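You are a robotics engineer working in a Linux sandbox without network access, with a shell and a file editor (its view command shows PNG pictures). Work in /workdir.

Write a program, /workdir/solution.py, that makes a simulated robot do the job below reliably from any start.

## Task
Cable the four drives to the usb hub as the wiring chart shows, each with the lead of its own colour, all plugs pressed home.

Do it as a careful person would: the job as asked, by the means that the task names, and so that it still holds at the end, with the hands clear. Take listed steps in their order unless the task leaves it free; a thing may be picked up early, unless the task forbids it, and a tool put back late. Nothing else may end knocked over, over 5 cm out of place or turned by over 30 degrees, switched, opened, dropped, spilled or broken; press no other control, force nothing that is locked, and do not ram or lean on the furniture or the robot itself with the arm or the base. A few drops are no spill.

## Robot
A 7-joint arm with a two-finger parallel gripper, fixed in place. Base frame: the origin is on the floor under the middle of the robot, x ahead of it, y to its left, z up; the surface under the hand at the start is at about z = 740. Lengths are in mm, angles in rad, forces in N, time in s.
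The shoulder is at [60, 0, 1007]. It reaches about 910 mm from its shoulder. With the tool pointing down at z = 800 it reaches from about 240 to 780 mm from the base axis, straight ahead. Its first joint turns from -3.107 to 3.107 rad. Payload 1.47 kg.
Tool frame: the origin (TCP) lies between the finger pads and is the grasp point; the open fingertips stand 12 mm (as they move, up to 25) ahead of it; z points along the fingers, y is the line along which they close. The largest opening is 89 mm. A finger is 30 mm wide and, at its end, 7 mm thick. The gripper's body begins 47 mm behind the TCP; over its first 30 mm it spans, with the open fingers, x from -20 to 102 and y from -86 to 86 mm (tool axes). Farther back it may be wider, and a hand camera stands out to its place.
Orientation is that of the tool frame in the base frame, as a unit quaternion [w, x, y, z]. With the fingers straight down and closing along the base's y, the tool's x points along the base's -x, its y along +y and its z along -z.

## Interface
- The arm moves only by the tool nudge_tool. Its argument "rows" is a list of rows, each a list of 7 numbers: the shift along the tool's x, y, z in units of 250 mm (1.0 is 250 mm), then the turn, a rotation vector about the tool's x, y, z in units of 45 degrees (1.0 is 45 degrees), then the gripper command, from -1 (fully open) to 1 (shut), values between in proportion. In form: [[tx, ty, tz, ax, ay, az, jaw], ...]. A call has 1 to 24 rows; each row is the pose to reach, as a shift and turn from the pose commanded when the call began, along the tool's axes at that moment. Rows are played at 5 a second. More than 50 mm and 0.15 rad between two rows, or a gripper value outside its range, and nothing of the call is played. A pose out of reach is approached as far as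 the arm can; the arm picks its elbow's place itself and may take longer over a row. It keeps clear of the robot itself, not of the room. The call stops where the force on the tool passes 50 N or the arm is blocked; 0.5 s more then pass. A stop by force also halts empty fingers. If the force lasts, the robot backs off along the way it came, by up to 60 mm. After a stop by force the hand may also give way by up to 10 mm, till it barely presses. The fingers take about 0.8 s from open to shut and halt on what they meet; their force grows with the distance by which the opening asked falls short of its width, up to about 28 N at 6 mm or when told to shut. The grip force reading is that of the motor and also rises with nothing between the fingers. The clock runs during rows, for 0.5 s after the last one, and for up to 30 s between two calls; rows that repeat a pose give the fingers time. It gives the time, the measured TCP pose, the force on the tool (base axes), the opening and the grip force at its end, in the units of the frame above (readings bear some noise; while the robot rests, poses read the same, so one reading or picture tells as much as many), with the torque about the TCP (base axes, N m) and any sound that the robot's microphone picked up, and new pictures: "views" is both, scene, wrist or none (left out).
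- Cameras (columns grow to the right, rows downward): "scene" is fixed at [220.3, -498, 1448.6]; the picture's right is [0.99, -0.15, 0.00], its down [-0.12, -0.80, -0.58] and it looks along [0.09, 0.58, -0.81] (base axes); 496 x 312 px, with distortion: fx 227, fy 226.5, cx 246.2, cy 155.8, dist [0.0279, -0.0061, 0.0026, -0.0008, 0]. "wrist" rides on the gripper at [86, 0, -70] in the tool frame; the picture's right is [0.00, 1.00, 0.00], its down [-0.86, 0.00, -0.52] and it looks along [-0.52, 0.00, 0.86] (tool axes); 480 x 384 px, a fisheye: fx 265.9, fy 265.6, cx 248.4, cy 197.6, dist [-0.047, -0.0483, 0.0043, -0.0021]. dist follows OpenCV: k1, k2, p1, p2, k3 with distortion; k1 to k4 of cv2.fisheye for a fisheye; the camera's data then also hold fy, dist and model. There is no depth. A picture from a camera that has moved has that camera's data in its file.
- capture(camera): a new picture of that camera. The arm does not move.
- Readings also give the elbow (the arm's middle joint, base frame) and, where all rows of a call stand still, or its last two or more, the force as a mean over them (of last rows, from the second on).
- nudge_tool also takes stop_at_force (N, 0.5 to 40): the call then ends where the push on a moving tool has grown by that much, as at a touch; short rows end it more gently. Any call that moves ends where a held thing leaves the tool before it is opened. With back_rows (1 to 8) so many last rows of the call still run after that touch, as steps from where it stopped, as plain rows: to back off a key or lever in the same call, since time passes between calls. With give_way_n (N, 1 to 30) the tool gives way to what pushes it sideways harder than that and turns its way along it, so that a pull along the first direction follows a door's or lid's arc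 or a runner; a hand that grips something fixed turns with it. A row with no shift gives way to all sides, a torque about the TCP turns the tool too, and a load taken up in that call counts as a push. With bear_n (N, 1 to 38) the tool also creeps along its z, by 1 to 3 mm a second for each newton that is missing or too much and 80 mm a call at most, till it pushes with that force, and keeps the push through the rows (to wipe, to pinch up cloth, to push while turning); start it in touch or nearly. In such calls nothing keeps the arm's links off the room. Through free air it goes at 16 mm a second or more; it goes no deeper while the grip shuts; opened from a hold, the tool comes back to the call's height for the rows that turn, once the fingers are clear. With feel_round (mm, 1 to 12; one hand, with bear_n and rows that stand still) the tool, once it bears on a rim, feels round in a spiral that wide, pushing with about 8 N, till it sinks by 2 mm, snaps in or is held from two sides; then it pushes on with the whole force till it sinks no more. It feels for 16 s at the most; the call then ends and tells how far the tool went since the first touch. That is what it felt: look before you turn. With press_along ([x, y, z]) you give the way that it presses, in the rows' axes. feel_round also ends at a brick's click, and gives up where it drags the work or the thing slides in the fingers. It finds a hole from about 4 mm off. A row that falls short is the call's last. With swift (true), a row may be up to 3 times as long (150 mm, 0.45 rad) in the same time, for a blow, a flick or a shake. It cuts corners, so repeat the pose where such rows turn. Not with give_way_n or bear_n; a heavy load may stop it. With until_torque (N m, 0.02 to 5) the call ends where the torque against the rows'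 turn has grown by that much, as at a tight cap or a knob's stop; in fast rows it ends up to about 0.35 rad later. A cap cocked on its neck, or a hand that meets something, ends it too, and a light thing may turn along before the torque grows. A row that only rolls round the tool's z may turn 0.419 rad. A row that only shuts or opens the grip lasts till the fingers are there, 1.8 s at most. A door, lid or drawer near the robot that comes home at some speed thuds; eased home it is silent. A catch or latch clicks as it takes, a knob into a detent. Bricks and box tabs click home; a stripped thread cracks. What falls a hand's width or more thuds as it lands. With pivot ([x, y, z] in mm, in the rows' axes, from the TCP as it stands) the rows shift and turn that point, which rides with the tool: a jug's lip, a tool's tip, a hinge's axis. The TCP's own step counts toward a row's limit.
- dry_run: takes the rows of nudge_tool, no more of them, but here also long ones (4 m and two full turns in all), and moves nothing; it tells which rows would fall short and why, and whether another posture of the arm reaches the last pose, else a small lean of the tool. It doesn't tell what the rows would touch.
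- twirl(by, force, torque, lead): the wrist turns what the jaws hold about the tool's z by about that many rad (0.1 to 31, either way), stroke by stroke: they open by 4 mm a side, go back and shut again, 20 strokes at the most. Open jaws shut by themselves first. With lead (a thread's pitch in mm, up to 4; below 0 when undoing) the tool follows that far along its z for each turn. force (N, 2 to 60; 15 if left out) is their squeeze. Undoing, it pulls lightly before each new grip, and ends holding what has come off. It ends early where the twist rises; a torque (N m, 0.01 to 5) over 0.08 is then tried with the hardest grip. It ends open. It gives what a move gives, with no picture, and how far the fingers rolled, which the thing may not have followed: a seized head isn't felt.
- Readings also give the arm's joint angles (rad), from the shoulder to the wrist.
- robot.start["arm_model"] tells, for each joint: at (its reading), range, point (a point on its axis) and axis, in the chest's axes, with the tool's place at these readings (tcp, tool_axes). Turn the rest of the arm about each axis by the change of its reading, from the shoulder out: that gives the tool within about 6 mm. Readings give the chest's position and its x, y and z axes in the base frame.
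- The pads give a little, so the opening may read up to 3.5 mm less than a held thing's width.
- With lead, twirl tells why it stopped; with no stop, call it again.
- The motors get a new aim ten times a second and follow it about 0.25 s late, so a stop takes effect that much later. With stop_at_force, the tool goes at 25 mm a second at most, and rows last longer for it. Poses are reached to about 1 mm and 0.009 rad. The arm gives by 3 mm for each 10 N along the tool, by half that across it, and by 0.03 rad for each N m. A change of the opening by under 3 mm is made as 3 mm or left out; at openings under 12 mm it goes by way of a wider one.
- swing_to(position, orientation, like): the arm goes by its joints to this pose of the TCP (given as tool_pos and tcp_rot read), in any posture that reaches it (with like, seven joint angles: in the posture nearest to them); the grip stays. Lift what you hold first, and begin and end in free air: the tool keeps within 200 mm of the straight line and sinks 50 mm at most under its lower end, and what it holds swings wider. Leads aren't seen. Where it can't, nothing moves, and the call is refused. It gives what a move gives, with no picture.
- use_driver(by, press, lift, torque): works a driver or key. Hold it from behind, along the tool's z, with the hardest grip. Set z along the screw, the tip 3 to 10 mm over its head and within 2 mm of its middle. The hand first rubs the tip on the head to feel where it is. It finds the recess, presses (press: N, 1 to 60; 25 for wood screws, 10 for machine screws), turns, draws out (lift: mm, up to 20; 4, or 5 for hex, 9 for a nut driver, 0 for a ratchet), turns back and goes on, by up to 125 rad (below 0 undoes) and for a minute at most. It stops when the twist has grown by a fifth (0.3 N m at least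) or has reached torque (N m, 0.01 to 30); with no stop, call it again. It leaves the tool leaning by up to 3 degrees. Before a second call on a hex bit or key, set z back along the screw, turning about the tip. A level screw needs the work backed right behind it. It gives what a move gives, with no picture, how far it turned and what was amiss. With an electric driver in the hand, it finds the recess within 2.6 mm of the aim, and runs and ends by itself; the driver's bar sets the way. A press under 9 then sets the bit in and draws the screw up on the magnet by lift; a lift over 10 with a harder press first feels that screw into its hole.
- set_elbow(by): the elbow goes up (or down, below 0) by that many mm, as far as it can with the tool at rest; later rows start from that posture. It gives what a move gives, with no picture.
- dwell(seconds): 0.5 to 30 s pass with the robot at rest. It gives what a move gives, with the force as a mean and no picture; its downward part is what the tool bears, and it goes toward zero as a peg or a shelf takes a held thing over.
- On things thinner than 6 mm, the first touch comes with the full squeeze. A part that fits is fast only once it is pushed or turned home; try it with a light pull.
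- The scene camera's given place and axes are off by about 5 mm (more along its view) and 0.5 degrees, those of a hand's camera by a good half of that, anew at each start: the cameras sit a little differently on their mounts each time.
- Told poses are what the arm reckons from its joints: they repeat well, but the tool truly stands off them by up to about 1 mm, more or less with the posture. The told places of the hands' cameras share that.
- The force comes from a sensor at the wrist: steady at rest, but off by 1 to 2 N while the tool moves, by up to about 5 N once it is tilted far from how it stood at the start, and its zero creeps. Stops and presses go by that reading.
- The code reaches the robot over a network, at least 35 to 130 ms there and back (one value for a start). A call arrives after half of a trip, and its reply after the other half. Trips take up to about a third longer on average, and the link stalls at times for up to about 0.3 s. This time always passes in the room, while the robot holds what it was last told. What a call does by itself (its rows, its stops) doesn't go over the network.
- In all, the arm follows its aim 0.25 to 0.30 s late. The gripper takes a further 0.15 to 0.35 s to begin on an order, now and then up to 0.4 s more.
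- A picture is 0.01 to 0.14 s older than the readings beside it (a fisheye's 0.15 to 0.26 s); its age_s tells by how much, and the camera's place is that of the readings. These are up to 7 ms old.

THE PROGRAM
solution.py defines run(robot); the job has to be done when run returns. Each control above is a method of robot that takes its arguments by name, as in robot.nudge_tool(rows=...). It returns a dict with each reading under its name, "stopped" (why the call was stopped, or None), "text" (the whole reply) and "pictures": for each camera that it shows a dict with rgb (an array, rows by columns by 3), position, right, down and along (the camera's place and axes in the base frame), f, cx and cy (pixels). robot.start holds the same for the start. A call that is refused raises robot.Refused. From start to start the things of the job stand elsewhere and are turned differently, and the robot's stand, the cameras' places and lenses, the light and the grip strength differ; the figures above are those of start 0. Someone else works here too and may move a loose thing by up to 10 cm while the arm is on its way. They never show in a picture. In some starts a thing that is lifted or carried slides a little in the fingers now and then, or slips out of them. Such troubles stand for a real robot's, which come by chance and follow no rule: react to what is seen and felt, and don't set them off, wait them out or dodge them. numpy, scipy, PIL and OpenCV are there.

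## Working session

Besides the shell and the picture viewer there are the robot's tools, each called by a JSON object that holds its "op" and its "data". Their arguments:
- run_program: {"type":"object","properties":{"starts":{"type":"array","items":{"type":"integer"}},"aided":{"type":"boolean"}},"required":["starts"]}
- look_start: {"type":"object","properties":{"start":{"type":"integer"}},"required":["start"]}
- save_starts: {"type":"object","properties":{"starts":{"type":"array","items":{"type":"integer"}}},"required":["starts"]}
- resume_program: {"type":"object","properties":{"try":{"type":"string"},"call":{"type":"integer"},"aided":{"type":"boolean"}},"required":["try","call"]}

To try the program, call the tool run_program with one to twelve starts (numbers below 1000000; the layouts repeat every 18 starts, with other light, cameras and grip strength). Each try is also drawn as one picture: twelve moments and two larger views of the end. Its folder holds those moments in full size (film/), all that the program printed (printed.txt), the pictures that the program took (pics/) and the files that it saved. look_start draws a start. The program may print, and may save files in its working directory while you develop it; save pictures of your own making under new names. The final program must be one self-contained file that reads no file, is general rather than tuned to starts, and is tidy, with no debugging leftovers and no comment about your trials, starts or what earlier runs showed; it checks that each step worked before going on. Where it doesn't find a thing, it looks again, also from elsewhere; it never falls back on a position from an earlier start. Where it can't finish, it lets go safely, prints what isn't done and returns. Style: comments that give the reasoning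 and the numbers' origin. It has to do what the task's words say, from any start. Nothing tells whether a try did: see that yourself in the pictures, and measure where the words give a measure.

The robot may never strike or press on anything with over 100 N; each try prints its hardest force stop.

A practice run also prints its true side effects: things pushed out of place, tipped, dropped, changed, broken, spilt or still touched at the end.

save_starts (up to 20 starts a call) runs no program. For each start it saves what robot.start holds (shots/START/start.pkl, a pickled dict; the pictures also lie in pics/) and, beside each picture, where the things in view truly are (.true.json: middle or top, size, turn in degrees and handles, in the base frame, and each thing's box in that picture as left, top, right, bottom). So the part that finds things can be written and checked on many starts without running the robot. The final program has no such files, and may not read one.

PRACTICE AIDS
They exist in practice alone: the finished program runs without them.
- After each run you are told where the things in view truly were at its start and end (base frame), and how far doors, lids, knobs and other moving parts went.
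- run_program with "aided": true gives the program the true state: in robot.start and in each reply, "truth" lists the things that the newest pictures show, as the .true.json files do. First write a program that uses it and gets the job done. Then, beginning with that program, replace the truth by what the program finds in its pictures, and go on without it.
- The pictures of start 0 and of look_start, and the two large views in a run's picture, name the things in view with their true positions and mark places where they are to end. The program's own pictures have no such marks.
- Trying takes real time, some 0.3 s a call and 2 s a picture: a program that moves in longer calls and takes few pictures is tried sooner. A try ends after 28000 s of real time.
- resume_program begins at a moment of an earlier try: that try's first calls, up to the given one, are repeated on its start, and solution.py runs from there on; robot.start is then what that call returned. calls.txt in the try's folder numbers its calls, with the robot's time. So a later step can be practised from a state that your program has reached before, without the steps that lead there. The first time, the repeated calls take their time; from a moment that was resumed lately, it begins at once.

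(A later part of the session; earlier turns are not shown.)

```bash
cd /workdir && cmp solution.py final_040.py && echo "identical to tested build" && python3 -c "import ast;ast.parse(open('solution.py').read());print('parses')" && wc -l solution.py && grep -nE "open\(|truth|imread|np\.load|pickle" solution.py | head
```

```text
identical to tested build
parses
2067 solution.py
```

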